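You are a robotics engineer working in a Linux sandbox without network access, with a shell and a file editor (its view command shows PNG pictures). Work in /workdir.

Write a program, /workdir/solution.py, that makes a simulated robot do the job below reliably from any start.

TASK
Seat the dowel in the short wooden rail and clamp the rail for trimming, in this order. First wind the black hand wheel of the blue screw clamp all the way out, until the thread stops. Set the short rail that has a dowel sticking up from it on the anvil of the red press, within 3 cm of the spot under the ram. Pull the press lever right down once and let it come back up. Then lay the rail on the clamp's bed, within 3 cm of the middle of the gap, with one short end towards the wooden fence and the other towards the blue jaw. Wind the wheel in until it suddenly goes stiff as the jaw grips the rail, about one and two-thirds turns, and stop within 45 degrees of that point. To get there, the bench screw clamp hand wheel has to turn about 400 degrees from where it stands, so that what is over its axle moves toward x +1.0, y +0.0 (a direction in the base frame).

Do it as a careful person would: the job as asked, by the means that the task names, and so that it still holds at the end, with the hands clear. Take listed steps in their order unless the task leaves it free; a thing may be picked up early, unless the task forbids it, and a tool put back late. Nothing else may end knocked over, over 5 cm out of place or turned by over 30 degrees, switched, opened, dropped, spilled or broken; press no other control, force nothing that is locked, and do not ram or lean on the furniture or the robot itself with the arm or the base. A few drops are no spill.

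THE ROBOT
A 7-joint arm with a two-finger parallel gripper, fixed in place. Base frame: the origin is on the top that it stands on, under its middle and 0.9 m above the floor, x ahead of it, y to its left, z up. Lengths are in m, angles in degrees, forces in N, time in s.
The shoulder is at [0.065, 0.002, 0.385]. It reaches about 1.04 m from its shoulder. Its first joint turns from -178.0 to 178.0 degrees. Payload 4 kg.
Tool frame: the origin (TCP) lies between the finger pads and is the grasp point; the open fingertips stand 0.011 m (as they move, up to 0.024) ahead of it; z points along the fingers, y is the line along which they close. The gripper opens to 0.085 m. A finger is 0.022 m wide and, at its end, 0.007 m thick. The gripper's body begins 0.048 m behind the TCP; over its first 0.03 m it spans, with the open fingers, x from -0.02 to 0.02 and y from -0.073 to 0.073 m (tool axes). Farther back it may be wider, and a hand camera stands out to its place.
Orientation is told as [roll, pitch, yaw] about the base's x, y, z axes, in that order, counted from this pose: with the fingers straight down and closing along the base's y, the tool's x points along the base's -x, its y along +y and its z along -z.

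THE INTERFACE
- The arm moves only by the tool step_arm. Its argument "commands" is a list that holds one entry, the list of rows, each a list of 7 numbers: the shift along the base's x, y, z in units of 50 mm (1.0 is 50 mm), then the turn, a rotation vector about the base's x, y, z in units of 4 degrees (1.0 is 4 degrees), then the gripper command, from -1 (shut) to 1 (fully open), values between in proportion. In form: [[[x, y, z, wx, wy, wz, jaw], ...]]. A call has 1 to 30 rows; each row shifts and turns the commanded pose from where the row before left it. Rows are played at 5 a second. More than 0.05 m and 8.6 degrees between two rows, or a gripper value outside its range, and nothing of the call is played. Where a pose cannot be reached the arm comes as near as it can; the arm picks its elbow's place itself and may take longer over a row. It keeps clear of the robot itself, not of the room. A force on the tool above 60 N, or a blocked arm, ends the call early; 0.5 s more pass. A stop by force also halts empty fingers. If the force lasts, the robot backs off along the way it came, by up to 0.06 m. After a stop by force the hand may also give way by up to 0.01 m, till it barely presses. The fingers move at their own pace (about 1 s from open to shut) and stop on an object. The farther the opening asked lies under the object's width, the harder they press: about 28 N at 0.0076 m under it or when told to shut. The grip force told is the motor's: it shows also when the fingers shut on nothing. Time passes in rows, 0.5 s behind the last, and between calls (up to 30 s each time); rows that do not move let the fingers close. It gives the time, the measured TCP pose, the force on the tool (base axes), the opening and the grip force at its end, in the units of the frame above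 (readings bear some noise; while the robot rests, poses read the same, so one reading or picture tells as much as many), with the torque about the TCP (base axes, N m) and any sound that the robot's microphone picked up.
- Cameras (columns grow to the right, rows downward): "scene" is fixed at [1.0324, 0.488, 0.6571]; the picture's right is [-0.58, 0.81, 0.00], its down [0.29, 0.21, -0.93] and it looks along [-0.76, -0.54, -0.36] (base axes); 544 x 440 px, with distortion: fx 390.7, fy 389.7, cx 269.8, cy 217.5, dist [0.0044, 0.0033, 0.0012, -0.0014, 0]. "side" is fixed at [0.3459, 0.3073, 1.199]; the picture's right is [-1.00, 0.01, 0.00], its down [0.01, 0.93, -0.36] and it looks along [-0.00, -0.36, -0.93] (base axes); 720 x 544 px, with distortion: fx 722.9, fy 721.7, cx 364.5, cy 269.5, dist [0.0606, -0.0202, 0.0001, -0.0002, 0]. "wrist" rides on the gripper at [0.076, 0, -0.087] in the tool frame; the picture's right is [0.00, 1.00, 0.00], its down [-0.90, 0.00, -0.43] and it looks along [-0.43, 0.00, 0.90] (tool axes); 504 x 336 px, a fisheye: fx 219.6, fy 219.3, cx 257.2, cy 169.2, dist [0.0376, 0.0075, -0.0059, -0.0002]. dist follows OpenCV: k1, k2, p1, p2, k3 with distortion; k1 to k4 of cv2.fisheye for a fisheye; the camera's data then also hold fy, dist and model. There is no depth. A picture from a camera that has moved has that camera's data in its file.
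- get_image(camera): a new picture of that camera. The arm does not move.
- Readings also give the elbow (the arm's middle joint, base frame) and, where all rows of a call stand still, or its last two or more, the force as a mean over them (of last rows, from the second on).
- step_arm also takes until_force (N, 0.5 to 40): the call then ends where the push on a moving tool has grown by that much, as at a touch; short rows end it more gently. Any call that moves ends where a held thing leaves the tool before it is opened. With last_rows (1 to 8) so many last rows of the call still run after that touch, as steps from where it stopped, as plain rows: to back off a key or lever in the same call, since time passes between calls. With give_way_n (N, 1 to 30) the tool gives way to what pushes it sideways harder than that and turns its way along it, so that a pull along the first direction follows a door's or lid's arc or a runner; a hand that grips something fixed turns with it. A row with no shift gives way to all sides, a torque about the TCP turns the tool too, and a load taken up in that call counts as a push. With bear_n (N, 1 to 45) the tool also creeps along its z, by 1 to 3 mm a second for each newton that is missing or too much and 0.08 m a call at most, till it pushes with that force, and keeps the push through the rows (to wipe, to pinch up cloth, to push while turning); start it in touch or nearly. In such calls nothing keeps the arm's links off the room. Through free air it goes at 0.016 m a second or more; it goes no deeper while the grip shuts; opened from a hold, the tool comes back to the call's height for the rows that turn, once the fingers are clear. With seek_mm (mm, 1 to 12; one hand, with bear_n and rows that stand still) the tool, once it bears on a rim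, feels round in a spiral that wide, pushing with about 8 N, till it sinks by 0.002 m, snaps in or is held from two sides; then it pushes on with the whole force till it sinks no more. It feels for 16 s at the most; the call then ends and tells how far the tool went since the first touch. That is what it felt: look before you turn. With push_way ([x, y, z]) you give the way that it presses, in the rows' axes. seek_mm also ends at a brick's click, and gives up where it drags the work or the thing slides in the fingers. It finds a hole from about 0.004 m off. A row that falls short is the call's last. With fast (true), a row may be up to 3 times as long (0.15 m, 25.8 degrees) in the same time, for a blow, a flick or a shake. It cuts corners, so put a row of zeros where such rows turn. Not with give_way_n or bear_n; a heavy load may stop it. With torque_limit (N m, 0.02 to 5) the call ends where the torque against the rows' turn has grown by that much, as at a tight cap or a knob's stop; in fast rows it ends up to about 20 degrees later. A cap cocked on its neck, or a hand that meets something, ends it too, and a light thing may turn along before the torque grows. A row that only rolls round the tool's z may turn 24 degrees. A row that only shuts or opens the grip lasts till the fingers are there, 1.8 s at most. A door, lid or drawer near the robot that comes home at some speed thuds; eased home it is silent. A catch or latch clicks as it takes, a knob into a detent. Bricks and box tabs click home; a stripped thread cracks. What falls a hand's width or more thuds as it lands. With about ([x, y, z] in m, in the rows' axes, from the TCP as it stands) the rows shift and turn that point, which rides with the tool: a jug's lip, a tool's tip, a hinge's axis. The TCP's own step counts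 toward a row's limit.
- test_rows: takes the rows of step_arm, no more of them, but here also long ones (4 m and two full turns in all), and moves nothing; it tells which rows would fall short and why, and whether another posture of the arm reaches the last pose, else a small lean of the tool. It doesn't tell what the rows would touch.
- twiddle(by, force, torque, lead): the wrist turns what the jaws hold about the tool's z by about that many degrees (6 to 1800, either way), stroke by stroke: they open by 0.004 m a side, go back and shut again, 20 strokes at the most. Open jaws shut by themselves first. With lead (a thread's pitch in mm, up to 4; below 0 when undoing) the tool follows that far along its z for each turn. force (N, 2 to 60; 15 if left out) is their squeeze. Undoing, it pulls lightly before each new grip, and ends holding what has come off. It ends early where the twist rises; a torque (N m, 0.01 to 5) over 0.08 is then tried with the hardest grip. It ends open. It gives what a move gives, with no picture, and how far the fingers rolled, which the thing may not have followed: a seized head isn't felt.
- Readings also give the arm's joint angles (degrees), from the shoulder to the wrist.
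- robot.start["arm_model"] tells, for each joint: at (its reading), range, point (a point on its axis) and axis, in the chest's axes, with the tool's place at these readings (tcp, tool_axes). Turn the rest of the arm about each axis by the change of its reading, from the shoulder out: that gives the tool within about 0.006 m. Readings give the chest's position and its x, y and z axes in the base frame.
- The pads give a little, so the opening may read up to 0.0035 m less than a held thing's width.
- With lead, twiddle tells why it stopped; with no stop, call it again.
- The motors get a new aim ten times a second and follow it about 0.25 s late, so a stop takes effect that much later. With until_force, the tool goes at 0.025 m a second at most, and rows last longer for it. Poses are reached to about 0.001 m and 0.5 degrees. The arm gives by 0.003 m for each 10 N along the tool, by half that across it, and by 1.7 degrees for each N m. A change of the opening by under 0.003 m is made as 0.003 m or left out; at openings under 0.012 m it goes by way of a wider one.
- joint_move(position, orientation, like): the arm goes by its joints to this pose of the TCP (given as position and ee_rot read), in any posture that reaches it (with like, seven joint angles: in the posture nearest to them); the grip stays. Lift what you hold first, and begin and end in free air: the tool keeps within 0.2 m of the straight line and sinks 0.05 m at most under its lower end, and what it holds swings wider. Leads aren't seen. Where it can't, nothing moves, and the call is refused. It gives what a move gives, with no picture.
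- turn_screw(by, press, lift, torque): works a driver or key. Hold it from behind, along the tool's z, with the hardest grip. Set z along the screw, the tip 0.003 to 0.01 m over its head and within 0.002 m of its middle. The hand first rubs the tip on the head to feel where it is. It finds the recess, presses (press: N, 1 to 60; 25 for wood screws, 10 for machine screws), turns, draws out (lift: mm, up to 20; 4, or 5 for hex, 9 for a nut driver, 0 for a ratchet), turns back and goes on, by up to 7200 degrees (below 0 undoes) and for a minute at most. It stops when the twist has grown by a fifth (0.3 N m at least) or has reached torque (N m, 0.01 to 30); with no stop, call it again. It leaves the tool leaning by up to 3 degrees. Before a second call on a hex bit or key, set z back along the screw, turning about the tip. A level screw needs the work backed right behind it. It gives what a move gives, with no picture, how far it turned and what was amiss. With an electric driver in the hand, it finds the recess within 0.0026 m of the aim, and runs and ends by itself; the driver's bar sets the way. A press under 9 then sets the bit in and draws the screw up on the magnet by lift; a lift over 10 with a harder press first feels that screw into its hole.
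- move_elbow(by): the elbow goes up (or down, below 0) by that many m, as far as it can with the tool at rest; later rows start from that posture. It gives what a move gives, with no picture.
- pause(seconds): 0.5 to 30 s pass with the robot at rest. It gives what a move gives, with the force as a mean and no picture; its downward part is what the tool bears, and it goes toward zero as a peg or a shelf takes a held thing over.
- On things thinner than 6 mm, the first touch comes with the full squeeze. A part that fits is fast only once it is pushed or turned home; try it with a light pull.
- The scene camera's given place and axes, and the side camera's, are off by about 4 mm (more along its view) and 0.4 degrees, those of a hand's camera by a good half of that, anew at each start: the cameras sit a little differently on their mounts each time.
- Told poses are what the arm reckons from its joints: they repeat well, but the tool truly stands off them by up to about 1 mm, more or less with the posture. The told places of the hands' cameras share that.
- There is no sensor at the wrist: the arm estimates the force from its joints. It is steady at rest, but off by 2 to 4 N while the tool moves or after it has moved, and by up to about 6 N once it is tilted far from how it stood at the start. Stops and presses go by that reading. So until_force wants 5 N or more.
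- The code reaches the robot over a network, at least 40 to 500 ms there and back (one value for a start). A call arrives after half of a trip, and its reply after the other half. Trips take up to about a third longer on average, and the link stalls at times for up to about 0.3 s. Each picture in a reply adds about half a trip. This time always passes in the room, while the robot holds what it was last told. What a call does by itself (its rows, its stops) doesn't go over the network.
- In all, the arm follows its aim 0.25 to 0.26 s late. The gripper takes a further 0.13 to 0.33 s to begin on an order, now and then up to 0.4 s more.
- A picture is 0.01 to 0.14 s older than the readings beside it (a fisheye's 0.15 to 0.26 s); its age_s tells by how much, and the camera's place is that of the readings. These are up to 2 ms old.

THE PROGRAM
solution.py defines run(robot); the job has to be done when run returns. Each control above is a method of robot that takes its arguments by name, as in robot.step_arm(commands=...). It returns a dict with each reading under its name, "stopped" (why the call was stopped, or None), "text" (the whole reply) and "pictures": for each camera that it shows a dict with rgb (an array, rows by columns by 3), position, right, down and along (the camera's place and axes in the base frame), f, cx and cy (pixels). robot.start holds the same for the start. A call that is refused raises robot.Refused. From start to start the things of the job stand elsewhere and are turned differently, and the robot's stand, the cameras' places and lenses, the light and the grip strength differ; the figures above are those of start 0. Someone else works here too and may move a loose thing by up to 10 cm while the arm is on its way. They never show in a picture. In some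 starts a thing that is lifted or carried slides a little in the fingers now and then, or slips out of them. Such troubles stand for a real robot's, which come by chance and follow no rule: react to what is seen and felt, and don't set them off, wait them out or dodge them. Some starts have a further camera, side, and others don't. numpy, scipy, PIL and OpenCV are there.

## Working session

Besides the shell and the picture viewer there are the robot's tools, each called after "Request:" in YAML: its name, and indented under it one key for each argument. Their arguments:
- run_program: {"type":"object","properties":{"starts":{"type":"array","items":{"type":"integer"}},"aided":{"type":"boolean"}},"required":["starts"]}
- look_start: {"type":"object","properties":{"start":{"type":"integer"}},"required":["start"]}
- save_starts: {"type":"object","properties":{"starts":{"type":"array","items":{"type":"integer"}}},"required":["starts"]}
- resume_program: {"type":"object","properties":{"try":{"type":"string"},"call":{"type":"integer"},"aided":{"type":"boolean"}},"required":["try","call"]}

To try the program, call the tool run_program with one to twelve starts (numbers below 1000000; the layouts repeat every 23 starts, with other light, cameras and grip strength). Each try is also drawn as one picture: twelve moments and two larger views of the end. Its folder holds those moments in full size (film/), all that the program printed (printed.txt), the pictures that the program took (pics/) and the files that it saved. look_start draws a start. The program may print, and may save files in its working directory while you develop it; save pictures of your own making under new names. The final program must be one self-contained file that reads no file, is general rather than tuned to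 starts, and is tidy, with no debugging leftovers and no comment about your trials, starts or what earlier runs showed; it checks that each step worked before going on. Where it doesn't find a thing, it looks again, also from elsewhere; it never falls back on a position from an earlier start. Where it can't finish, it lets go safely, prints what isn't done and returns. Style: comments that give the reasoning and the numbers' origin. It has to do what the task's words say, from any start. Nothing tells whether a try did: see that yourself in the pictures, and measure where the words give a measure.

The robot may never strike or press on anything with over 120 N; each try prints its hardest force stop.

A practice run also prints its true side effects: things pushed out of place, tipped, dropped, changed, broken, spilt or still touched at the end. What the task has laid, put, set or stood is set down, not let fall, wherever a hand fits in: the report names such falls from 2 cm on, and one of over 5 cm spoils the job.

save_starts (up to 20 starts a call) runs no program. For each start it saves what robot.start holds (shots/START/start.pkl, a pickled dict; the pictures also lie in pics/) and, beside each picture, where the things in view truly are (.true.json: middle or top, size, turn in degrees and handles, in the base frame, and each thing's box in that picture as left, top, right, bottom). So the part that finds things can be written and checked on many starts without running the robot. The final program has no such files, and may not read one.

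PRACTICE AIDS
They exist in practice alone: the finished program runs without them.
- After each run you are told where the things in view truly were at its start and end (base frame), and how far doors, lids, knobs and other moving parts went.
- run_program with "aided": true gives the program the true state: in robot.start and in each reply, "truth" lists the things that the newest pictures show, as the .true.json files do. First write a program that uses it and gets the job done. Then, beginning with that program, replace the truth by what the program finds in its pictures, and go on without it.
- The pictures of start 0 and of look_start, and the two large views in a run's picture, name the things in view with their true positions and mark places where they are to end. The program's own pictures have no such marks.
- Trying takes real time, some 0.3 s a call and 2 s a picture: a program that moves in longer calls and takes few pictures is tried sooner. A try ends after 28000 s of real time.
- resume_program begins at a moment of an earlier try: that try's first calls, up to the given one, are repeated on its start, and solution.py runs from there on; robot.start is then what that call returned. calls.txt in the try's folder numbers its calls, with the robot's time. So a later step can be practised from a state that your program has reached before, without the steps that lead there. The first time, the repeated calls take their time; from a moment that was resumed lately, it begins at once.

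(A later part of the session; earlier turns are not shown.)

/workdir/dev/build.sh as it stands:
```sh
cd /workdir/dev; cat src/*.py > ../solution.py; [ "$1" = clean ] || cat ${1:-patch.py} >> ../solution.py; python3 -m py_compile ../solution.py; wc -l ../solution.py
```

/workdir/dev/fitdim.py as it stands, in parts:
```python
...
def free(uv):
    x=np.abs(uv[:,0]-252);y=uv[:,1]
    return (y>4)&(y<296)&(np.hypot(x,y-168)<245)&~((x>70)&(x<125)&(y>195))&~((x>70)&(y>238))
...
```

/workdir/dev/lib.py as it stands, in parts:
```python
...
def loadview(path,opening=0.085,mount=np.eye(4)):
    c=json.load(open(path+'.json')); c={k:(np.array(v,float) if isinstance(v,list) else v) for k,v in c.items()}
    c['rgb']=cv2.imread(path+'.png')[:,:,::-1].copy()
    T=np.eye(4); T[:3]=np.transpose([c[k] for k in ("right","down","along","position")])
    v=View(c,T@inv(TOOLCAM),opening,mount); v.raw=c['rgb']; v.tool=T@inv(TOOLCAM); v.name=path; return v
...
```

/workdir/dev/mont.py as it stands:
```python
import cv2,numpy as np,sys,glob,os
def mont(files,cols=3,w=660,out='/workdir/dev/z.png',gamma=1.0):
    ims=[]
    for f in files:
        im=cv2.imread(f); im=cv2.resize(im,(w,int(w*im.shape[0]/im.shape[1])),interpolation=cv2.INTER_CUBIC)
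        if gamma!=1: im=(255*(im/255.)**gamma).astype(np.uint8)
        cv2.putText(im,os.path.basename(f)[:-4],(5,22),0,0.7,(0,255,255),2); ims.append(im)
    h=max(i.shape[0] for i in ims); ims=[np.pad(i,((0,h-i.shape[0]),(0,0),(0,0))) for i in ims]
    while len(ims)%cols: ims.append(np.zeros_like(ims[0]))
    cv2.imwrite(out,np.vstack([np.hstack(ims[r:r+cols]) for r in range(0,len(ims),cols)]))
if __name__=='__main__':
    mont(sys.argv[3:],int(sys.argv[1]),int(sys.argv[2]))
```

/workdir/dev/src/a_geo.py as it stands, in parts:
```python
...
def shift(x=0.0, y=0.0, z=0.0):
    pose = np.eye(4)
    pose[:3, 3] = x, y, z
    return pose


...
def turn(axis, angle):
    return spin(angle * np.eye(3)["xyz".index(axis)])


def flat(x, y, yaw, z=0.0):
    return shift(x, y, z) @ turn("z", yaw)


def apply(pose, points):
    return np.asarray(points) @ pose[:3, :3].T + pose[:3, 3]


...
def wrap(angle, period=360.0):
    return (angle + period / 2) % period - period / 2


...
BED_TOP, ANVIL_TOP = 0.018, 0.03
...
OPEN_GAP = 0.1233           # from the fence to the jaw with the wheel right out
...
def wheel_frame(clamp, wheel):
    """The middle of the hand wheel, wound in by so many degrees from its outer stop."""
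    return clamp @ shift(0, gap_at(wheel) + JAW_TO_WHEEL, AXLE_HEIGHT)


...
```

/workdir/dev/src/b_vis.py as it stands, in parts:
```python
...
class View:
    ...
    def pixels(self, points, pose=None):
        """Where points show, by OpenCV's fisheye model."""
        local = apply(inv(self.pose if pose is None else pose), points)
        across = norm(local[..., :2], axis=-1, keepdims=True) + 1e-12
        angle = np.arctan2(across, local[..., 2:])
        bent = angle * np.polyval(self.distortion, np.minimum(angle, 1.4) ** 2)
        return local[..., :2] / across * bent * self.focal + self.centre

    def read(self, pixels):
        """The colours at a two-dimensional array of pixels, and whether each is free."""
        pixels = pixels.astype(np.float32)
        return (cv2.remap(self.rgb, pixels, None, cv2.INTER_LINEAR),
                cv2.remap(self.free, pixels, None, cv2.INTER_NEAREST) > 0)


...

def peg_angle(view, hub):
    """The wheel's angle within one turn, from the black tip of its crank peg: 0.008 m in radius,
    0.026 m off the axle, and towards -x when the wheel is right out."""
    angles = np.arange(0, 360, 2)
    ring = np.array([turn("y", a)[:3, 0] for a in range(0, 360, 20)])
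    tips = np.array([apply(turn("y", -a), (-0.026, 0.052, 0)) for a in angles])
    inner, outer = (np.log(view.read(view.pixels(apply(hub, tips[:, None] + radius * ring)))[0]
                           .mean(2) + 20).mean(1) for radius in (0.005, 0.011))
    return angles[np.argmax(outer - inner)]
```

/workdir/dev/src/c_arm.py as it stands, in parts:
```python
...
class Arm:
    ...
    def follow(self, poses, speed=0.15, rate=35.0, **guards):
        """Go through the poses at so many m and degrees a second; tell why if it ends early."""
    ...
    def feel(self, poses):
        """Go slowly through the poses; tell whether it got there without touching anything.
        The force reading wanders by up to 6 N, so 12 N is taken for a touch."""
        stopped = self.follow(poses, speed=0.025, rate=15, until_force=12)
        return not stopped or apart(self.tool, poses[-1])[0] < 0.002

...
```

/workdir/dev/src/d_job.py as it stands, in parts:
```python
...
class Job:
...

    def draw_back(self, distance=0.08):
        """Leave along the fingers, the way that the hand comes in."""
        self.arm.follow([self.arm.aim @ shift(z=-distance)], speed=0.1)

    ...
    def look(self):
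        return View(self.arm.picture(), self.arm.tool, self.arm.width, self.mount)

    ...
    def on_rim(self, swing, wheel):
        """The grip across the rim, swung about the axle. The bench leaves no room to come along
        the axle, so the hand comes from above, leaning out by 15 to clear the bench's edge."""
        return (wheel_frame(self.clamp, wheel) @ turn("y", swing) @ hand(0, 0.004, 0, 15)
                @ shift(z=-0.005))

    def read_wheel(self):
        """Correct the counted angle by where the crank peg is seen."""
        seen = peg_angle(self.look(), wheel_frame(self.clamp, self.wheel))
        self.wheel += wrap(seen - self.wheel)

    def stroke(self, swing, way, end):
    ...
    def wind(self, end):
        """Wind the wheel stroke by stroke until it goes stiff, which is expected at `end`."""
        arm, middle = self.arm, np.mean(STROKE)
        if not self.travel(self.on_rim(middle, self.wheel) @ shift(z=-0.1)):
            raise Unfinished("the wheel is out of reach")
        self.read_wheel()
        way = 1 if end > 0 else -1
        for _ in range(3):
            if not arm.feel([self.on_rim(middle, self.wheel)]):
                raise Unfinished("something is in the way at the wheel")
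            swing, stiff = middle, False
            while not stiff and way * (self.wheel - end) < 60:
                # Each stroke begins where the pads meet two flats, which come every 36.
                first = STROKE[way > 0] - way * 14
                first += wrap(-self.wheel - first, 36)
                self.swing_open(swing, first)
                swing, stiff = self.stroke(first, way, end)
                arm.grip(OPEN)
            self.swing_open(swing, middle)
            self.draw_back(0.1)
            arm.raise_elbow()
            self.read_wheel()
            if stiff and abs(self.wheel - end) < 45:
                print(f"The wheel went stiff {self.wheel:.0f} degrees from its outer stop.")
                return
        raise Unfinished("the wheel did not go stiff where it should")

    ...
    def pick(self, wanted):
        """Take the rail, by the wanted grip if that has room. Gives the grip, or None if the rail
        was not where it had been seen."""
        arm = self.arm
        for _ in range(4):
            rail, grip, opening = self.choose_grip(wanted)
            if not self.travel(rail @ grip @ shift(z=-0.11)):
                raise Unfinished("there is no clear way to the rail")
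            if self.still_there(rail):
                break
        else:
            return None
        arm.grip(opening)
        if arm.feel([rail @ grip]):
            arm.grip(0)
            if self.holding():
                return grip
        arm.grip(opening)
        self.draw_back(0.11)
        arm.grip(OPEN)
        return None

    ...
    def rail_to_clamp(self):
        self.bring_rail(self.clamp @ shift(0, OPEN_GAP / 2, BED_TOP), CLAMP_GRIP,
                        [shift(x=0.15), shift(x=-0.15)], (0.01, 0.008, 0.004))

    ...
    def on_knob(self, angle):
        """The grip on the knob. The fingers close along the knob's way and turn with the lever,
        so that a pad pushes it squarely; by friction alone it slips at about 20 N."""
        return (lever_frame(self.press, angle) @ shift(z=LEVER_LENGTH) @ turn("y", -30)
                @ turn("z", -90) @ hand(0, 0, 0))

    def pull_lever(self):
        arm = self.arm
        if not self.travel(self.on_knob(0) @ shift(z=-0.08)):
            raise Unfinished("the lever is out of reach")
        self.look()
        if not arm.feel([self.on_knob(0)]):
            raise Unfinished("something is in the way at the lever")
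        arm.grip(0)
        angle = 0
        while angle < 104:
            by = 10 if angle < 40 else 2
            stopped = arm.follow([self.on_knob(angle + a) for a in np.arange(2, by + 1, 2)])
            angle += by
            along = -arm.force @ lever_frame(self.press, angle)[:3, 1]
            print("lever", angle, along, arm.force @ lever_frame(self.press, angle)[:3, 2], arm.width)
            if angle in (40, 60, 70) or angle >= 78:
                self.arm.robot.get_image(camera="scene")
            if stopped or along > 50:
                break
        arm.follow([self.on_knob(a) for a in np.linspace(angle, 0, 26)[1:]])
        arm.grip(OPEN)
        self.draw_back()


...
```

```bash
cd /workdir/dev; cut -c1-215 ../runs/008_start0/printed.txt | head -48; grep == ../runs/008_start2/printed.txt; ls ../runs/008_start0/pics | grep png | tr '\n' ' '; python3 mont.py 3 640 $(ls ../runs/008_start0/pics/*wrist.png | sed -n 2,8p) $(ls ../runs/008_start2/pics/*wrist.png | sed -n 7,8p)
```

```text
  #1 step_ follow<grip<survey 1.3 [0.3761, -0.0015, 0.5498] [-0.1, 0.0, 0.0] F [-0.2, 0.1, -0.3] M [0.0, -0.02, -0.01] 0.0853 0.0 [107, -24, 72, 81, 24, 106, 150] 
  #2 joint swing_to<survey<g 6.5 [0.4385, 0.0448, 0.5598] [-0.2, 0.0, -90.1] F [0.6, -0.7, 1.0] M [0.13, 0.02, -0.09] 0.0853 0.1 [8, 10, 2, 67, 0, 103, 84] 
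  #4 pic wrist [(' hand wheel', 400.0), ('arted dowel', ([0.474, -0.128, 0.015], 90.0)), ('press lever', -0.0), ('l press ram', -0.0)]
  #5 step_ follow<travel<survey 12.5 [0.5962, 0.0957, 0.2406] [0.4, -35.0, -90.2] F [-0.5, 0.0, -0.2] M [-0.03, -0.11, -0.03] 0.0853 0.0 [29, 51, 5, 69, 28, 78, 54] 
  #7 pic wrist [(' hand wheel', 400.0), ('arted dowel', ([0.474, -0.128, 0.015], 90.0)), ('press lever', -0.0), ('l press ram', -0.0), ('beech dowel', 0.0)]
  #8 step_ follow<travel<survey 15.6 [0.4468, -0.0052, 0.2397] [0.2, -15.2, -89.9] F [-0.5, 0.2, 0.1] M [0.05, -0.06, 0.11] 0.0853 0.2 [10, 25, -1, 112, 21, 48, 64] 
  #10 pic wrist [(' hand wheel', 400.0), ('arted dowel', ([0.474, -0.128, 0.015], 90.0)), ('press lever', -0.0), ('l press ram', -0.0), ('beech dowel', 0.0)]
  #11 step_ follow<travel<survey 20.0 [0.3985, -0.0055, 0.1998] [0.1, -4.8, 179.6] F [-0.5, -0.3, -1.2] M [0.25, -0.15, -0.03] 0.0853 0.0 [9, 26, 13, 119, -8, 41, 9] 
  #12 joint swing_to<raise_elbow<travel 21.4 [0.3985, -0.0053, 0.1999] [-0.3, -5.0, 179.8] F [-0.7, -0.5, 0.5] M [0.1, -0.19, -0.2] 0.0853 0.1 [-1, 26, 0, 119, 0, 41, 1] 
  #14 pic wrist [(' hand wheel', 400.0), ('arted dowel', ([0.474, -0.128, 0.015], 90.0)), ('press lever', -0.0), ('beech dowel', 0.0), ('l press ram', -0.0)]
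  #15 step_ follow<travel<survey 26.0 [0.3273, 0.055, 0.1607] [0.1, -19.8, -90.2] F [-1.2, -0.2, 0.5] M [0.3, -0.2, -0.09] 0.0853 0.1 [24, 30, -9, 131, 38, 36, 23] 
  #16 joint swing_to<raise_elbow<travel 27.2 [0.3275, 0.055, 0.1599] [0.1, -19.8, -90.4] F [-2.0, 0.1, 0.4] M [0.0, -0.36, 0.13] 0.0853 0.0 [30, 30, -1, 131, 33, 34, 29] 
  #18 pic wrist [(' hand wheel', 400.0), ('arted dowel', ([0.474, -0.128, 0.015], 90.0)), ('press lever', -0.0), ('beech dowel', 0.0), ('l press ram', -0.0)]
  == see_rail True ([0.4732, -0.1287, -0.0], np.float64(-0.2), np.float64(0.0))
  == survey ([0.2989, -0.2204, 0.0], np.float64(0.1), np.float64(0.0)) ([0.5994, -0.1213, 0.0], np.float64(0.4), np.float64(0.0)) 413 [0.0008 0.0016 0.0011]
  #19 step_ follow<travel<wind 32.9 [0.3515, 0.1689, 0.1283] [-32.9, -12.8, -81.5] F [-1.6, -1.6, -0.9] M [0.0, -0.37, -0.47] 0.0853 0.2 [19, 54, -17, 92, 11, 71, 54] 
  #20 joint swing_to<raise_elbow<travel 34.4 [0.3515, 0.1686, 0.128] [-33.0, -12.8, -81.6] F [-2.0, -0.4, -0.2] M [0.02, -0.37, -0.22] 0.0853 0.0 [28, 53, -2, 92, 0, 70, 65] 
  #22 pic wrist [(' hand wheel', 400.0), ('arted dowel', ([0.474, -0.128, 0.015], 90.0)), ('press lever', -0.0), ('beech dowel', 0.0), ('l press ram', -0.0)]
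  == read_wheel 250
  #23 step_ follow<feel<wind 40.1 [0.2996, 0.1471, 0.0461] [-33.1, -12.8, -81.6] F [-1.5, 0.7, 0.5] M [0.1, -0.32, -0.07] 0.0853 0.0 [28, 60, -3, 102, 1, 53, 64] 
  #24 step_ follow<swing_open<wind 41.7 [0.2975, 0.1464, 0.0463] [-1.9, -15.0, -89.5] F [-0.9, 0.3, -0.3] M [0.06, -0.25, -0.07] 0.0853 0.1 [51, 50, 12, 128, 3, 15, 45] 
  #25 step_ follow<grip<stroke 43.6 [0.2997, 0.147, 0.0468] [-1.7, -15.1, -89.6] F [2.5, 0.2, -0.6] M [-0.19, -0.18, -0.09] 0.0704 27.2 [51, 50, 12, 128, 3, 15, 45] 
  #26 step_ follow<stroke<wind 46.4 [0.3054, 0.1481, 0.0444] [-68.4, -5.2, -75.9] F [3.7, 1.6, 0.0] M [-0.03, -0.2, -0.28] 0.0701 27.0 [20, 84, -8, 68, -1, 97, 76] 
  #27 step_ follow<grip<wind 48.0 [0.3054, 0.1481, 0.0444] [-68.4, -5.2, -75.9] F [-1.5, -0.5, 0.1] M [-0.08, -0.19, -0.46] 0.0853 0.0 [20, 84, -8, 68, -1, 97, 76] 
  #28 step_ follow<swing_open<wind 50.5 [0.2968, 0.1477, 0.0474] [4.1, -14.7, -91.2] F [-1.2, -0.9, -0.1] M [0.28, -0.06, -0.06] 0.0853 0.0 [58, 50, 16, 132, 5, 7, 37] 
  #29 step_ follow<grip<stroke 52.4 [0.2994, 0.1483, 0.0473] [4.5, -14.8, -91.3] F [3.3, -1.1, 3.5] M [-0.09, 0.07, -0.02] 0.0716 27.2 [58, 50, 16, 132, 5, 7, 37] 
  #30 step_ follow<stroke<wind 55.4 [0.3051, 0.1499, 0.044] [-68.4, -5.7, -75.8] F [2.9, 2.3, 0.2] M [-0.2, -0.58, -0.38] 0.0716 28.0 [19, 84, -9, 67, 0, 97, 74] 
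  #31 step_ follow<grip<wind 57.0 [0.3051, 0.1499, 0.0439] [-68.4, -5.6, -75.9] F [-1.8, -0.4, 0.1] M [-0.02, -0.46, -0.71] 0.0853 0.1 [19, 84, -9, 67, 0, 97, 74] 
  #32 step_ follow<swing_open<wind 59.6 [0.2968, 0.149, 0.0477] [4.1, -14.7, -90.8] F [-1.9, 0.0, 0.0] M [0.09, -0.42, -0.1] 0.0853 0.0 [58, 50, 16, 132, 8, 7, 35] 
  #33 step_ follow<grip<stroke 61.7 [0.2992, 0.1496, 0.047] [4.4, -14.8, -91.1] F [2.9, 0.3, -0.2] M [-0.1, -0.19, 0.0] 0.0698 27.6 [58, 50, 16, 132, 8, 8, 34] 
  #34 step_ follow<stroke<wind 64.7 [0.3046, 0.1515, 0.0442] [-68.3, -5.6, -75.8] F [1.3, 2.4, 0.0] M [0.1, -0.37, -0.54] 0.0698 27.7 [18, 84, -11, 67, 1, 97, 73] 
  #35 step_ follow<grip<wind 66.3 [0.3046, 0.1515, 0.0442] [-68.3, -5.6, -75.8] F [-2.3, -0.9, 0.0] M [0.1, -0.3, -0.56] 0.0853 0.0 [18, 84, -11, 67, 1, 97, 73] 
  #36 step_ follow<swing_open<wind 69.0 [0.2964, 0.151, 0.0474] [4.2, -15.1, -90.9] F [-0.6, -0.5, 0.3] M [0.25, -0.13, 0.02] 0.0853 0.0 [58, 50, 15, 132, 11, 8, 31] 
  #37 step_ follow<grip<stroke 70.9 [0.2991, 0.1507, 0.0478] [4.5, -15.0, -91.1] F [3.1, -0.5, 2.3] M [-0.06, -0.24, -0.07] 0.0716 27.1 [58, 50, 15, 132, 11, 8, 31] 
  #38 step_ follow<stroke<wind 72.3 [0.3013, 0.1515, 0.0477] [-16.1, -14.6, -85.7] F [2.0, 0.2, 1.3] M [-0.15, -0.33, -0.23] 0.0716 27.9 [34, 52, -2, 116, 9, 34, 48] 
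  #39 step_ follow<stroke<wind 73.1 [0.3017, 0.1516, 0.0476] [-20.3, -14.3, -84.7] F [2.9, 1.4, 1.2] M [-0.25, -0.43, -0.36] 0.0716 27.5 [31, 54, -4, 112, 8, 39, 51] 
  #40 step_ follow<stroke<wind 73.9 [0.3021, 0.1514, 0.0476] [-24.3, -13.9, -83.7] F [2.5, 1.8, 2.8] M [-0.35, -0.22, -0.15] 0.0716 27.9 [29, 56, -6, 109, 8, 44, 53] 
  #41 step_ follow<stroke<wind 74.7 [0.3025, 0.1515, 0.0475] [-28.6, -13.4, -82.7] F [2.9, 1.9, 2.3] M [-0.27, -0.31, -0.18] 0.0716 27.1 [26, 58, -7, 105, 7, 49, 56] 
  #42 step_ follow<stroke<wind 75.5 [0.3027, 0.1517, 0.0472] [-32.5, -12.9, -81.8] F [1.6, 1.0, 3.0] M [-0.11, -0.47, -0.3] 0.0716 27.0 [25, 60, -8, 102, 6, 54, 58] 
  #43 step_ follow<stroke<wind 76.2 [0.303, 0.1518, 0.0469] [-36.7, -12.3, -80.8] F [1.9, 0.2, 3.4] M [0.02, -0.55, -0.48] 0.0716 27.5 [23, 62, -9, 98, 6, 59, 60] 
  #44 step_ follow<stroke<wind 77.0 [0.3035, 0.152, 0.0467] [-40.6, -11.7, -80.0] F [2.5, 0.5, 2.8] M [0.0, -0.61, -0.23] 0.0716 27.6 [22, 65, -10, 94, 5, 63, 62] 
  #45 step_ follow<stroke<wind 77.8 [0.3038, 0.1521, 0.0464] [-44.5, -11.0, -79.3] F [2.9, 1.2, 0.1] M [-0.17, -0.3, -0.39] 0.0716 28.0 [21, 67, -10, 91, 5, 68, 64] 
  #46 step_ follow<stroke<wind 78.6 [0.3042, 0.1521, 0.0461] [-48.9, -10.1, -78.4] F [3.8, 1.4, 1.0] M [-0.26, -0.17, -0.47] 0.0716 27.1 [20, 70, -11, 86, 4, 73, 65] 
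  #47 step_ follow<stroke<wind 79.4 [0.3045, 0.1522, 0.0458] [-52.9, -9.3, -77.8] F [2.5, 0.3, -0.1] M [-0.03, -0.41, -0.54] 0.0716 27.3 [19, 73, -12, 83, 4, 78, 67] 
  #48 step_ follow<stroke<wind 80.2 [0.3048, 0.1525, 0.0454] [-56.4, -8.5, -77.2] F [4.5, 1.0, 1.7] M [-0.05, -0.56, -0.48] 0.0716 27.2 [19, 76, -12, 79, 4, 83, 68] 
  #49 step_ follow<stroke<wind 80.9 [0.3051, 0.1526, 0.045] [-60.4, -7.6, -76.6] F [3.6, 0.6, 0.0] M [0.09, -0.49, -0.65] 0.0716 27.7 [18, 78, -12, 75, 3, 87, 69] 
  #50 step_ follow<stroke<wind 81.8 [0.3052, 0.1525, 0.0448] [-64.4, -6.7, -76.1] F [3.1, 2.0, 0.1] M [0.04, -0.37, -0.43] 0.0716 27.6 [18, 82, -12, 71, 3, 92, 70] 
  #51 step_ follow<stroke<wind 82.5 [0.3054, 0.1526, 0.0444] [-68.4, -5.6, -75.8] F [4.3, 2.1, 1.3] M [0.04, -0.3, -0.59] 0.0716 27.7 [18, 85, -13, 67, 2, 97, 72] 
  == see_rail True ([0.415, 0.2181, -0.0], np.float64(44.8), np.float64(0.0))
  == survey ([0.3675, 0.0575, 0.0], np.float64(45.2), np.float64(0.0)) ([0.5095, 0.3404, 0.0], np.float64(45.3), np.float64(0.0)) 412 [ 0.0015 -0.0005 -0.0023]
  == read_wheel 250
  == read_wheel -116
  == read_wheel -116
  == read_wheel -116
000_scene.png 000_side.png 000_wrist.png 005_wrist.png 009_wrist.png 012_wrist.png 017_wrist.png 022_wrist.png 027_wrist.png 095_wrist.png 101_wrist.png 107_wrist.png 
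```

View /workdir/dev/z.png

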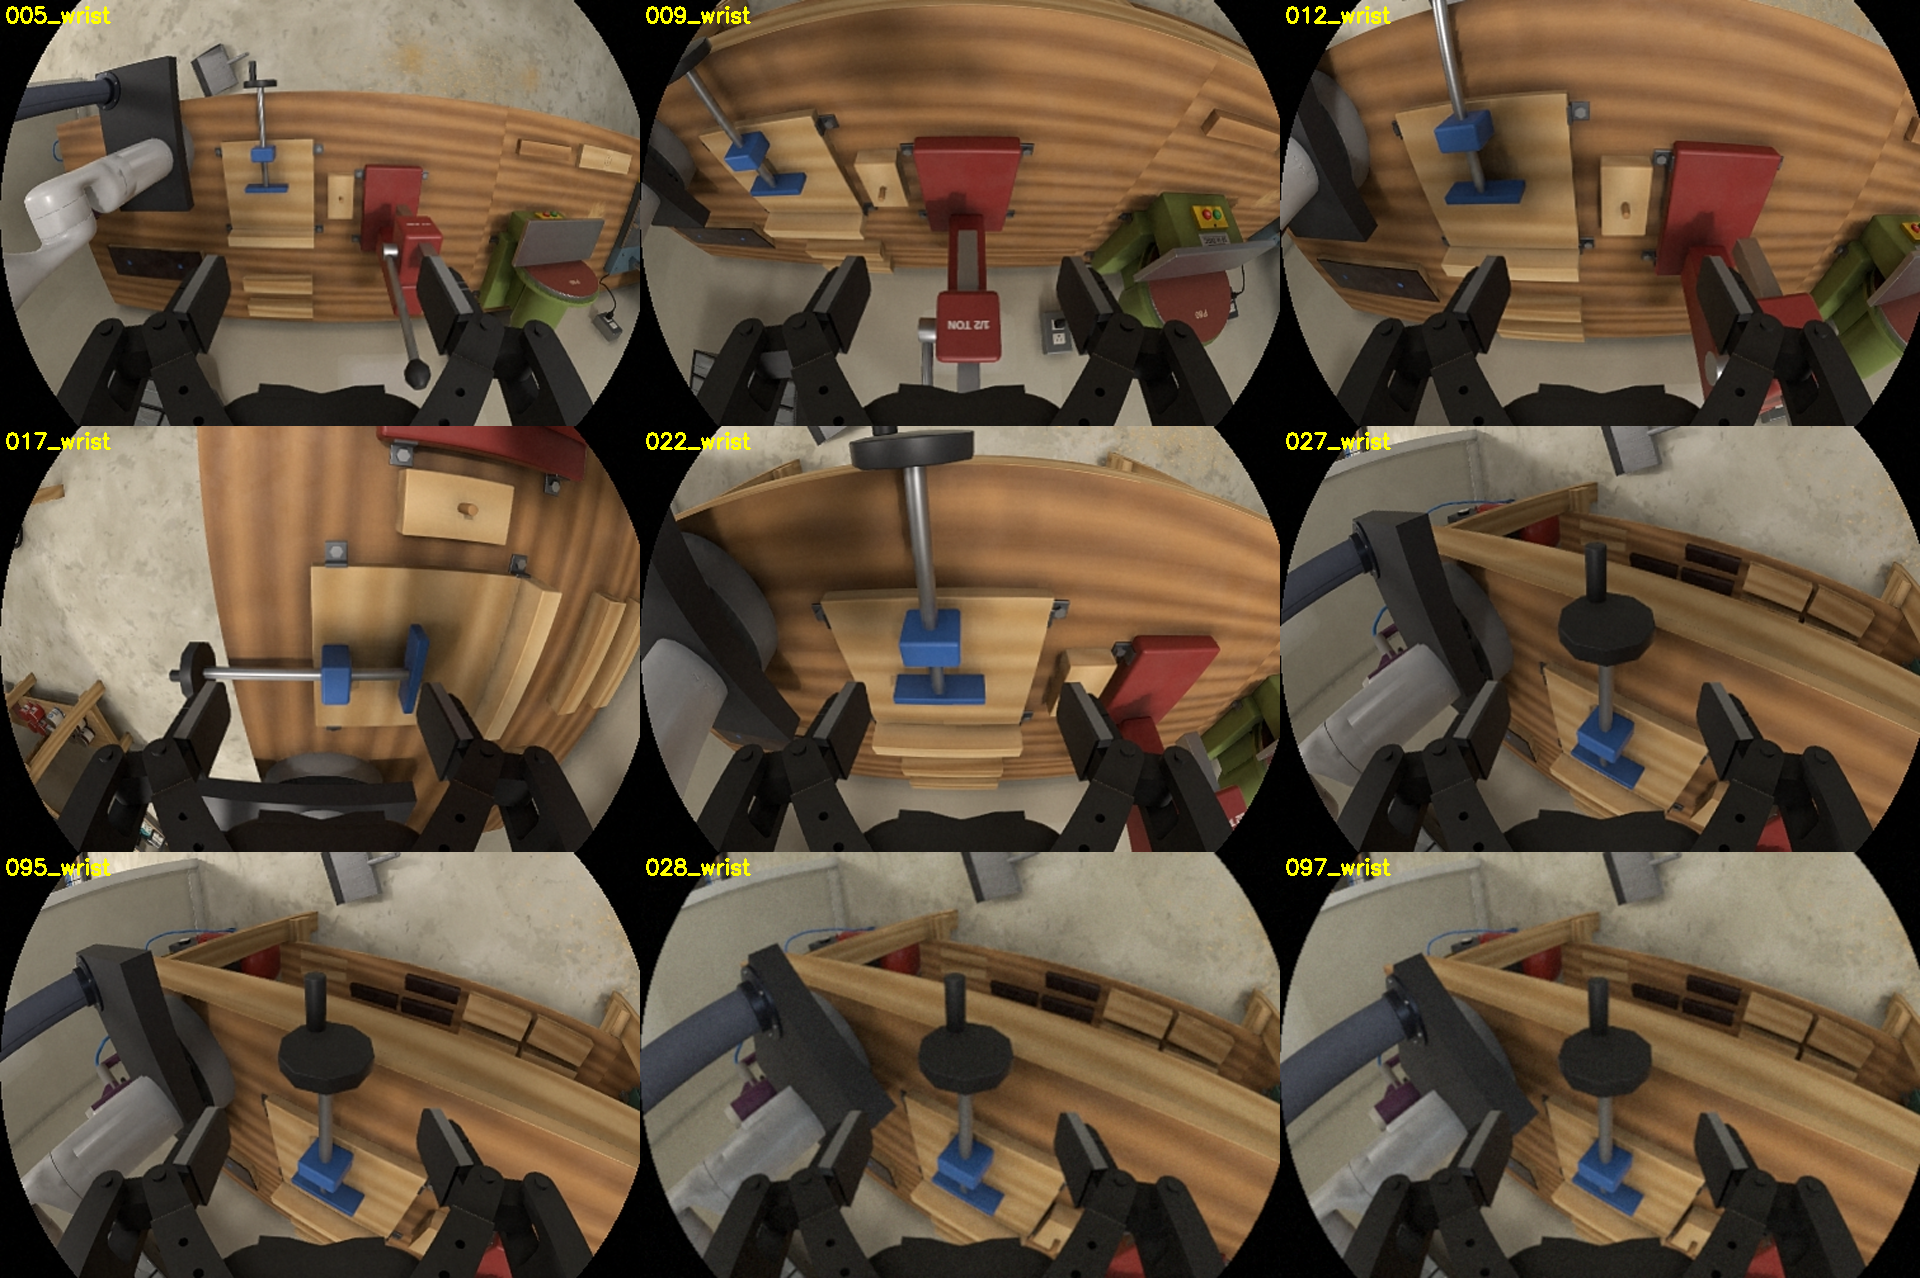

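```bash
cd /workdir/dev; python3 - <<'E'
s=open('src/b_vis.py').read()
i=s.index('def peg_angle')
s=s[:i]+'''def wheel_angle(view, hub, guess):
    """The wheel's angle, within 70 of a guess, from the silhouette of its black crank peg. That
    is 0.008 m in radius, 0.026 m off the axle, and towards -x when the wheel is right out."""
    ring = np.array([turn("y", a)[:3, 0] for a in range(0, 360, 20)])

    def silhouette(frame, radius, ys):
        rims = np.vstack([radius * ring + (0, y, 0) for y in ys])
        outline = cv2.convexHull((16 * view.pixels(apply(frame, rims))).round().astype(np.int32))
        return cv2.fillConvexPoly(np.zeros(view.free.shape, np.uint8), outline, 1, shift=4) > 0

    brightest = view.rgb.max(2)
    black = np.median(brightest[silhouette(hub, 0.03, [0.008])])
    blackness = np.where(brightest < 1.5 * black + 12, 1, -1)
    blackness[silhouette(hub, 0.039, (-0.008, 0.008))] = 0
    return max(guess + np.arange(-70, 71, 2), key=lambda angle: blackness[
        silhouette(hub @ turn("y", -angle) @ shift(-0.026), 0.008, (0.008, 0.052))].sum())


'''
open('src/b_vis.py','w').write(s)
s=open('src/d_job.py').read()
s=s.replace('''        seen = peg_angle(self.look(), wheel_frame(self.clamp, self.wheel))
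        self.wheel += wrap(seen - self.wheel)
''','''        self.wheel = wheel_angle(self.look(), wheel_frame(self.clamp, self.wheel), self.wheel)
''')
s=s.replace('''            if not arm.feel([self.on_rim(middle, self.wheel)]):''','''            if not self.move_in(self.on_rim(middle, self.wheel)):''')
s=s.replace("if arm.feel([rail @ grip]):","if self.move_in(rail @ grip):").replace("if not arm.feel([self.on_knob(0)]):","if not self.move_in(self.on_knob(0)):")
s=s.replace('''    def draw_back(self''','''    def move_in(self, pose):
        """Come in along the fingers, feeling for the last 0.06 m; tell whether that was clear."""
        return not self.arm.follow([pose @ shift(z=-0.06)], speed=0.1) and self.arm.feel([pose])

    def draw_back(self''')
s=s.replace('self.clamp @ shift(0, OPEN_GAP / 2, BED_TOP)','self.clamp @ shift(0.008, OPEN_GAP / 2, BED_TOP)')
open('src/d_job.py','w').write(s)
E
cat > t4.py <<'E'
from lib import *
for run,cl,mt,L in (('008_start0',flat(.2989,-.2204,.1),[.0008,.0016,.0011],((27,400),(95,40))),('008_start2',flat(.3675,.0575,45.2),[.0015,-.0005,-.0023],((28,400),(97,45)))):
    for n,w in L:
        v=loadview(f'../runs/{run}/pics/{n:03d}_wrist',mount=shift(*mt))
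        print(w,[wheel_angle(v,wheel_frame(cl,w+d),w+d) for d in (-50,-13,0,13,50)])
E
python3 t4.py; sed -n 22,40p ../runs/008_start2/printed.txt | cut -c1-200; bash build.sh
```

```text
400 [np.int64(400), np.int64(399), np.int64(400), np.int64(399), np.int64(400)]
40 [np.int64(38), np.int64(39), np.int64(38), np.int64(39), np.int64(40)]
400 [np.int64(404), np.int64(399), np.int64(404), np.int64(399), np.int64(404)]
45 [np.int64(47), np.int64(46), np.int64(47), np.int64(46), np.int64(45)]
  #25 step_ follow<grip<stroke 51.6 [0.1085, 0.3164, 0.0471] [-2.1, -15.0, -44.3] F [1.5, 0.0, 0.2] M [0.03, -0.23, -0.01] 0.0704 32.8 [98, 50, 12, 120, 1, 23, 45] 
  #26 step_ follow<stroke<wind 54.6 [0.1117, 0.3206, 0.0441] [-68.4, -5.4, -30.6] F [1.4, -0.1, -0.8] M [0.04, -0.15, 0.46] 0.07 32.2 [69, 87, -7, 58, -5, 103, 74] 
  #27 step_ follow<grip<wind 56.9 [0.1117, 0.3206, 0.0441] [-68.5, -5.3, -30.6] F [-3.2, -1.9, -0.7] M [0.0, -0.12, 0.26] 0.0853 0.1 [69, 87, -7, 58, -5, 104, 74] 
  #28 step_ follow<swing_open<wind 59.8 [0.1062, 0.3166, 0.0472] [4.1, -14.7, -46.1] F [-1.7, -0.1, -0.4] M [0.11, -0.24, 0.09] 0.0853 0.0 [105, 50, 15, 124, 4, 16, 37] 
  #29 step_ follow<grip<stroke 62.1 [0.1068, 0.3171, 0.0466] [4.2, -14.8, -46.1] F [-2.0, -0.1, -0.4] M [0.12, -0.26, 0.09] 0.0716 32.1 [105, 50, 15, 124, 4, 16, 37] 
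  #30 step_ follow<stroke<wind 65.5 [0.1099, 0.3218, 0.0438] [-68.7, -5.5, -30.7] F [-0.2, 1.4, -1.0] M [-0.03, -0.11, 0.46] 0.0716 32.6 [68, 87, -8, 57, -4, 104, 73] 
  #31 step_ follow<grip<wind 67.0 [0.1089, 0.321, 0.0443] [-68.8, -5.4, -30.8] F [-1.9, -1.3, -1.2] M [-0.01, 0.05, 0.17] 0.0853 0.0 [68, 87, -9, 57, -4, 104, 73] 
  #32 step_ follow<swing_open<wind 69.8 [0.1052, 0.3183, 0.0473] [4.1, -14.7, -45.6] F [-0.1, 0.0, -0.7] M [0.05, -0.08, 0.02] 0.0853 0.1 [105, 50, 15, 124, 5, 16, 36] 
  #33 step_ follow<grip<stroke 72.0 [0.1058, 0.3184, 0.047] [4.1, -14.8, -45.9] F [0.1, -0.2, -0.6] M [0.01, -0.15, -0.05] 0.07 32.7 [105, 50, 15, 123, 5, 16, 36] 
  #34 step_ follow<stroke<wind 75.3 [0.1087, 0.3231, 0.0439] [-68.8, -5.3, -30.6] F [-1.3, 0.7, -0.8] M [-0.08, -0.07, 0.23] 0.07 32.8 [68, 87, -10, 57, -3, 104, 72] 
  #35 step_ follow<grip<wind 76.9 [0.108, 0.3223, 0.0439] [-68.8, -5.6, -31.0] F [-3.4, -1.9, -2.5] M [-0.16, 0.04, 0.35] 0.0853 0.2 [68, 87, -9, 57, -3, 104, 72] 
  #36 step_ follow<swing_open<wind 79.8 [0.1047, 0.3194, 0.0478] [3.7, -14.8, -46.0] F [1.1, -1.2, -0.3] M [0.14, 0.11, 0.11] 0.0853 0.0 [104, 50, 14, 123, 6, 17, 35] 
  #37 step_ follow<grip<stroke 82.0 [0.1046, 0.3193, 0.0466] [3.7, -14.9, -45.9] F [0.6, -1.3, -0.3] M [0.21, 0.07, 0.24] 0.0716 32.3 [104, 50, 14, 123, 6, 17, 35] 
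  #38 step_ follow<stroke<wind 83.6 [0.106, 0.3208, 0.0467] [-16.8, -14.5, -40.6] F [3.8, -1.8, -1.3] M [0.03, 0.06, 0.05] 0.0716 32.6 [84, 54, 0, 108, 3, 40, 51] 
  #39 step_ follow<stroke<wind 84.7 [0.1062, 0.3211, 0.0466] [-20.9, -14.2, -39.6] F [3.0, -2.1, -1.1] M [0.05, -0.26, 0.12] 0.0716 32.3 [81, 56, -1, 104, 2, 45, 54] 
  #40 step_ follow<stroke<wind 85.8 [0.1063, 0.3216, 0.0465] [-25.0, -13.8, -38.5] F [2.0, -2.3, -1.2] M [0.07, -0.22, 0.12] 0.0716 32.4 [79, 58, -3, 101, 2, 50, 56] 
  #41 step_ follow<stroke<wind 86.8 [0.1065, 0.3219, 0.0463] [-29.2, -13.3, -37.6] F [0.8, -2.0, -0.8] M [0.0, -0.37, 0.03] 0.0716 32.6 [77, 60, -4, 97, 1, 55, 58] 
  #42 step_ follow<stroke<wind 87.8 [0.1066, 0.3222, 0.0462] [-33.1, -12.8, -36.7] F [1.7, -2.5, -1.7] M [0.04, -0.26, 0.02] 0.0716 32.5 [75, 62, -5, 93, 0, 60, 60] 
  #43 step_ follow<stroke<wind 89.0 [0.1068, 0.3224, 0.0461] [-37.1, -12.2, -35.8] F [2.0, -3.1, -1.4] M [0.05, -0.22, 0.05] 0.0716 32.5 [74, 64, -6, 90, 0, 65, 62] 
1070 ../solution.py
```

```bash
cd /workdir/dev; sed -i 's/^STIFF = 0.8 .*/STIFF = 1.0             # N m; on a free wheel the reading drifts by up to 0.7 over a stroke/' src/d_job.py; bash build.sh
```

```text
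1070 ../solution.py
```

Request:
run_program:
  starts: [0,2]
  aided: true

```text
start 0: the program ran to its end; ended at 425 s after 268 calls; force stops 0; side effects: none; picture: runs/009_start0/film.png
truly, at the start (base frame, m): bench screw clamp hand wheel middle [0.297, 0.142, 0.04], turned to 400.0 degrees (shut 0.0, open 1800.0); rail with a started dowel middle [0.474, -0.128, 0.015], turned 90.0 degrees; press anvil top [0.6, -0.12, 0.03], turned 180.0 degrees; dowel press lever middle [0.551, -0.165, 0.348], turned to -0.0 degrees (shut 0.0, open 100.0); clamp bed top [0.3, -0.165, 0.018], turned 180.0 degrees; dowel press ram middle [0.6, -0.12, 0.22], slid to -0.0 (shut 0.0, open 0.056)
truly, at the end (base frame, m): bench screw clamp hand wheel middle [0.301, 0.138, 0.045], turned to 603.9 degrees (shut 0.0, open 1800.0); rail with a started dowel middle [0.307, -0.165, 0.033], turned 90.0 degrees; press anvil top [0.6, -0.12, 0.03], turned 180.0 degrees; dowel press lever middle [0.551, -0.165, 0.348], turned to -0.0 degrees (shut 0.0, open 100.0); clamp bed top [0.3, -0.165, 0.018], turned 180.0 degrees; bench screw clamp jaw middle [0.3, -0.053, 0.039], slid to 0.0134 (shut 0.0, open 0.04); beech dowel middle [0.307, -0.165, 0.039], slid to 0.016 (shut 0.0, open 0.016); dowel press ram middle [0.6, -0.12, 0.22], slid to 0.0 (shut 0.0, open 0.056)
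truly, parts that move: bench screw clamp hand wheel turns from 0 (shut) to 1800 (open) degrees: 400 at the start, -0 to 603.9 on the way, 603.9 at the end; dowel press lever turns from 0 (shut) to 100 (open) degrees: -0 at the start, -0 to 79.8 on the way, -0 at the end; dowel press ram slides from 0 (shut) to 56 (open) mm: -0 at the start, -0 to 44.7 on the way, 0 at the end; beech dowel slides from 0 (shut) to 16 (open) mm: 0 at the start, 0 to 16 on the way, 16 at the end; bench screw clamp jaw slides from 0 (shut) to 40 (open) mm: 8.9 at the start, 0 to 13.4 on the way, 13.4 at the end
-0.49, -0.44] 0.0853 0.1 [13, 86, -20, 68, 9, 97, 67] 
  #254 step_ follow<grip<stroke 411.8 [0.302, 0.1419, 0.0429] [-68.8, -5.4, -76.1] F [-1.5, -0.6, 0.4] M [0.23, -0.23, -0.61] 0.0704 27.5 [13, 86, -20, 68, 9, 97, 67] 
  #255 step_ follow<stroke<wind 412.6 [0.302, 0.1418, 0.043] [-65.1, -6.3, -76.4] F [-0.3, -0.5, 0.8] M [0.15, -0.29, -0.76] 0.0704 27.7 [13, 83, -20, 72, 9, 92, 66] 
  #256 step_ follow<stroke<wind 413.4 [0.3019, 0.1417, 0.0432] [-61.0, -7.3, -76.9] F [-0.9, -0.4, 0.7] M [0.36, -0.48, -0.72] 0.0704 27.7 [13, 80, -20, 76, 10, 87, 64] 
  #257 step_ follow<stroke<wind 414.3 [0.3018, 0.1416, 0.0433] [-57.0, -8.2, -77.5] F [0.0, 0.4, 1.6] M [0.2, -0.47, -0.59] 0.0704 27.8 [13, 77, -20, 80, 10, 83, 63] 
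  #258 step_ follow<stroke<wind 415.2 [0.3017, 0.1415, 0.0434] [-53.4, -8.9, -78.0] F [1.6, 0.0, -0.1] M [0.31, 0.0, -0.63] 0.0704 27.6 [13, 75, -20, 83, 11, 78, 61] 
  #259 step_ follow<stroke<wind 416.0 [0.3016, 0.1414, 0.0435] [-49.7, -9.7, -78.6] F [1.2, 0.3, -2.0] M [0.26, -0.04, -0.48] 0.0704 27.5 [14, 72, -19, 87, 12, 74, 60] 
  #260 step_ follow<stroke<wind 416.8 [0.3004, 0.1416, 0.0426] [-45.9, -10.4, -79.3] F [-0.3, 0.5, -4.5] M [0.51, -0.22, -0.82] 0.0691 24.9 [14, 70, -19, 91, 12, 69, 58] 
  #261 step_ follow<stroke<wind 417.6 [0.3004, 0.1415, 0.0427] [-42.7, -10.9, -80.0] F [-2.0, 1.5, -6.4] M [0.36, -0.02, -0.75] 0.0691 25.4 [15, 68, -18, 94, 13, 65, 56] 
  #262 step_ follow<stroke<wind 418.3 [0.3004, 0.1413, 0.0429] [-39.8, -11.6, -80.6] F [1.9, 3.6, -7.2] M [0.18, 1.35, -0.46] 0.0701 26.1 [16, 66, -18, 96, 14, 62, 54] 
  #263 step_ follow<grip<wind 419.7 [0.3011, 0.1413, 0.045] [-37.1, -12.1, -81.1] F [-3.0, 0.4, 0.4] M [0.06, -0.35, -0.38] 0.0853 0.0 [16, 64, -18, 99, 14, 59, 53] 
  #264 step_ follow<swing_open<wind 420.5 [0.3003, 0.1406, 0.045] [-33.1, -12.8, -82.0] F [-2.1, -0.1, 0.2] M [0.29, -0.51, -0.39] 0.0853 0.1 [18, 62, -17, 103, 15, 54, 50] 
  #265 step_ follow<draw_back<wind 422.1 [0.3515, 0.1677, 0.128] [-33.0, -12.6, -82.0] F [-2.8, -0.7, 1.2] M [0.21, -0.51, -0.49] 0.0853 0.2 [17, 55, -19, 92, 12, 71, 53] 
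  #266 joint swing_to<raise_elbow<wind 423.6 [0.3523, 0.1647, 0.1275] [-33.0, -12.6, -82.0] F [-2.0, -0.4, 0.8] M [0.07, -0.36, -0.5] 0.0853 0.1 [27, 53, -2, 93, 0, 70, 65] 
  #268 pic wrist [(' hand wheel', 603.9), ('arted dowel', ([0.307, -0.165, 0.033], 90.0)), ('press lever', -0.0), ('beech dowel', 0.016), ('l press ram', 0.0)]
  == read_wheel 600
The wheel went stiff 600 degrees from its outer stop.
Done.

start 2: the program ran to its end; ended at 483 s after 257 calls; force stops 0; side effects: none; picture: runs/009_start2/film.png
truly, at the start (base frame, m): bench screw clamp hand wheel middle [0.11, 0.311, 0.04], turned to 400.0 degrees (shut 0.0, open 1800.0); rail with a started dowel middle [0.415, 0.217, 0.015], turned 135.0 degrees; press anvil top [0.509, 0.339, 0.03], turned -135.0 degrees; dowel press lever middle [0.506, 0.272, 0.348], turned to -0.0 degrees (shut 0.0, open 100.0); clamp bed top [0.329, 0.095, 0.018], turned -135.0 degrees; tile levelling wedge middle [0.454, -0.225, 0.516], turned -138.0 degrees; mending plate middle [0.46, -0.227, 0.436], turned -136.0 degrees; mending plate middle [0.434, -0.249, 0.436], turned -136.0 degrees; second left screw drawer middle [0.467, -0.261, 0.525], slid to 0.0 (shut 0.0, open 0.125); top left screw drawer middle [0.467, -0.261, 0.598], slid to 0.0 (shut 0.0, open 0.125); third left screw drawer middle [0.467, -0.261, 0.452], slid to 0.0 (shut 0.0, open 0.125); brass cabinet knob middle [0.375, -0.288, 0.521], turned -117.0 degrees; lag screw middle [0.458, -0.227, 0.369], turned -138.0 degrees; magnetic catch middle [0.364, -0.29, 0.441], turned -136.0 degrees; lag screw middle [0.433, -0.252, 0.369], turned -133.0 degrees; bottom left screw drawer middle [0.467, -0.261, 0.379], slid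 to 0.0 (shut 0.0, open 0.125)
truly, at the end (base frame, m): bench screw clamp hand wheel middle [0.116, 0.311, 0.045], turned to 603.8 degrees (shut 0.0, open 1800.0); rail with a started dowel middle [0.336, 0.102, 0.033], turned 135.0 degrees; press anvil top [0.509, 0.339, 0.03], turned -135.0 degrees; dowel press lever middle [0.506, 0.272, 0.348], turned to -0.0 degrees (shut 0.0, open 100.0); clamp bed top [0.329, 0.095, 0.018], turned -135.0 degrees; bench screw clamp jaw middle [0.249, 0.175, 0.039], slid to 0.0134 (shut 0.0, open 0.04); beech dowel middle [0.336, 0.102, 0.039], slid to 0.016 (shut 0.0, open 0.016); dowel press ram middle [0.509, 0.339, 0.22], slid to 0.0 (shut 0.0, open 0.056)
truly, parts that move: bench screw clamp hand wheel turns from 0 (shut) to 1800 (open) degrees: 400 at the start, -0 to 603.8 on the way, 603.8 at the end; dowel press lever turns from 0 (shut) to 100 (open) degrees: -0 at the start, -0 to 79.9 on the way, -0 at the end; second left screw drawer slides from 0 (shut) to 125 (open) mm: 0 at the start, 0 to 0 on the way, 0 at the end; top left screw drawer slides from 0 (shut) to 125 (open) mm: 0 at the start, 0 to 0 on the way, 0 at the end; third left screw drawer slides from 0 (shut) to 125 (open) mm: 0 at the start, 0 to 0 on the way, 0 at the end; bottom left screw drawer slides from 0 (shut) to 125 (open) mm: 0 at the start, 0 to 0 on the way, 0 at the end; dowel press ram slides from 0 (shut) to 56 (open) mm: -0 at the start, -0 to 44.7 on the way, 0 at the end; beech dowel slides from 0 (shut) to 16 (open) mm: 0 at the start, 0 to 16 on the way, 16 at the end
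 [-0.01, 0.02, 0.2] 0.0853 0.0 [63, 88, -18, 59, 4, 103, 67] 
  #242 step_ follow<grip<stroke 466.0 [0.1148, 0.3135, 0.0427] [-68.9, -5.4, -31.1] F [-2.2, -1.9, -0.2] M [0.02, 0.01, 0.16] 0.0696 32.5 [63, 88, -18, 58, 4, 103, 67] 
  #243 step_ follow<stroke<wind 467.0 [0.1148, 0.3134, 0.0429] [-64.9, -6.4, -31.6] F [-0.1, -1.3, -0.8] M [0.01, 0.2, -0.01] 0.0696 33.0 [63, 85, -18, 63, 5, 98, 66] 
  #244 step_ follow<stroke<wind 468.1 [0.1148, 0.3133, 0.043] [-61.2, -7.3, -32.0] F [1.3, -1.0, -1.0] M [0.01, 0.18, -0.12] 0.0696 32.9 [63, 82, -18, 67, 5, 93, 65] 
  #245 step_ follow<stroke<wind 469.1 [0.1148, 0.3132, 0.0432] [-57.3, -8.1, -32.6] F [-0.7, -0.5, -0.7] M [-0.07, -0.13, 0.09] 0.0696 32.6 [63, 79, -18, 71, 6, 88, 64] 
  #246 step_ follow<stroke<wind 470.2 [0.1148, 0.3132, 0.0435] [-53.5, -8.9, -33.2] F [-1.1, -0.9, -0.7] M [0.28, -0.1, 0.13] 0.0696 32.3 [63, 76, -17, 75, 7, 84, 62] 
  #247 step_ follow<stroke<wind 471.3 [0.1148, 0.3131, 0.0437] [-49.4, -9.7, -33.9] F [-1.3, 1.6, -3.9] M [-0.05, -0.2, 0.27] 0.0696 33.2 [64, 73, -17, 79, 7, 78, 60] 
  #248 step_ follow<stroke<wind 472.4 [0.1148, 0.313, 0.0438] [-46.3, -10.3, -34.4] F [-0.2, 2.2, -5.3] M [-0.21, 0.14, -0.05] 0.0696 33.0 [65, 71, -16, 82, 7, 75, 60] 
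  #249 step_ follow<stroke<wind 473.4 [0.1141, 0.3124, 0.0435] [-42.9, -10.7, -34.8] F [0.7, 3.5, -4.7] M [-0.64, 0.69, 0.24] 0.0696 31.4 [65, 69, -16, 86, 8, 70, 58] 
  #250 step_ follow<stroke<wind 474.6 [0.1136, 0.312, 0.043] [-40.3, -11.3, -35.4] F [0.4, 4.8, -7.0] M [-1.06, 0.97, 0.15] 0.0696 33.0 [66, 67, -15, 88, 8, 67, 57] 
  #251 step_ follow<grip<wind 476.0 [0.1135, 0.3121, 0.045] [-37.3, -11.7, -35.9] F [-0.7, -1.9, 0.0] M [0.19, -0.02, 0.16] 0.0853 0.0 [67, 65, -15, 91, 9, 64, 56] 
  #252 step_ follow<swing_open<wind 477.3 [0.1139, 0.312, 0.0449] [-33.2, -12.3, -36.8] F [-0.4, -0.9, -0.6] M [0.02, 0.09, 0.14] 0.0853 0.1 [68, 63, -14, 95, 10, 59, 53] 
  #253 step_ follow<draw_back<wind 479.2 [0.1313, 0.3668, 0.1267] [-33.2, -12.3, -36.8] F [-1.7, -0.4, -1.2] M [0.03, -0.11, 0.11] 0.0853 0.0 [67, 57, -16, 84, 8, 76, 54] 
  #254 joint swing_to<raise_elbow<wind 480.9 [0.1329, 0.3668, 0.1275] [-33.0, -12.6, -36.9] F [-2.4, -1.0, -1.4] M [-0.02, -0.21, 0.13] 0.0853 0.1 [76, 56, 0, 84, -2, 75, 64] 
  #256 pic wrist [(' hand wheel', 603.8), ('arted dowel', ([0.336, 0.102, 0.033], 135.0)), ('press lever', -0.0), ('beech dowel', 0.016), ('l press ram', 0.0)]
  == read_wheel 600
The wheel went stiff 600 degrees from its outer stop.
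Done.
```

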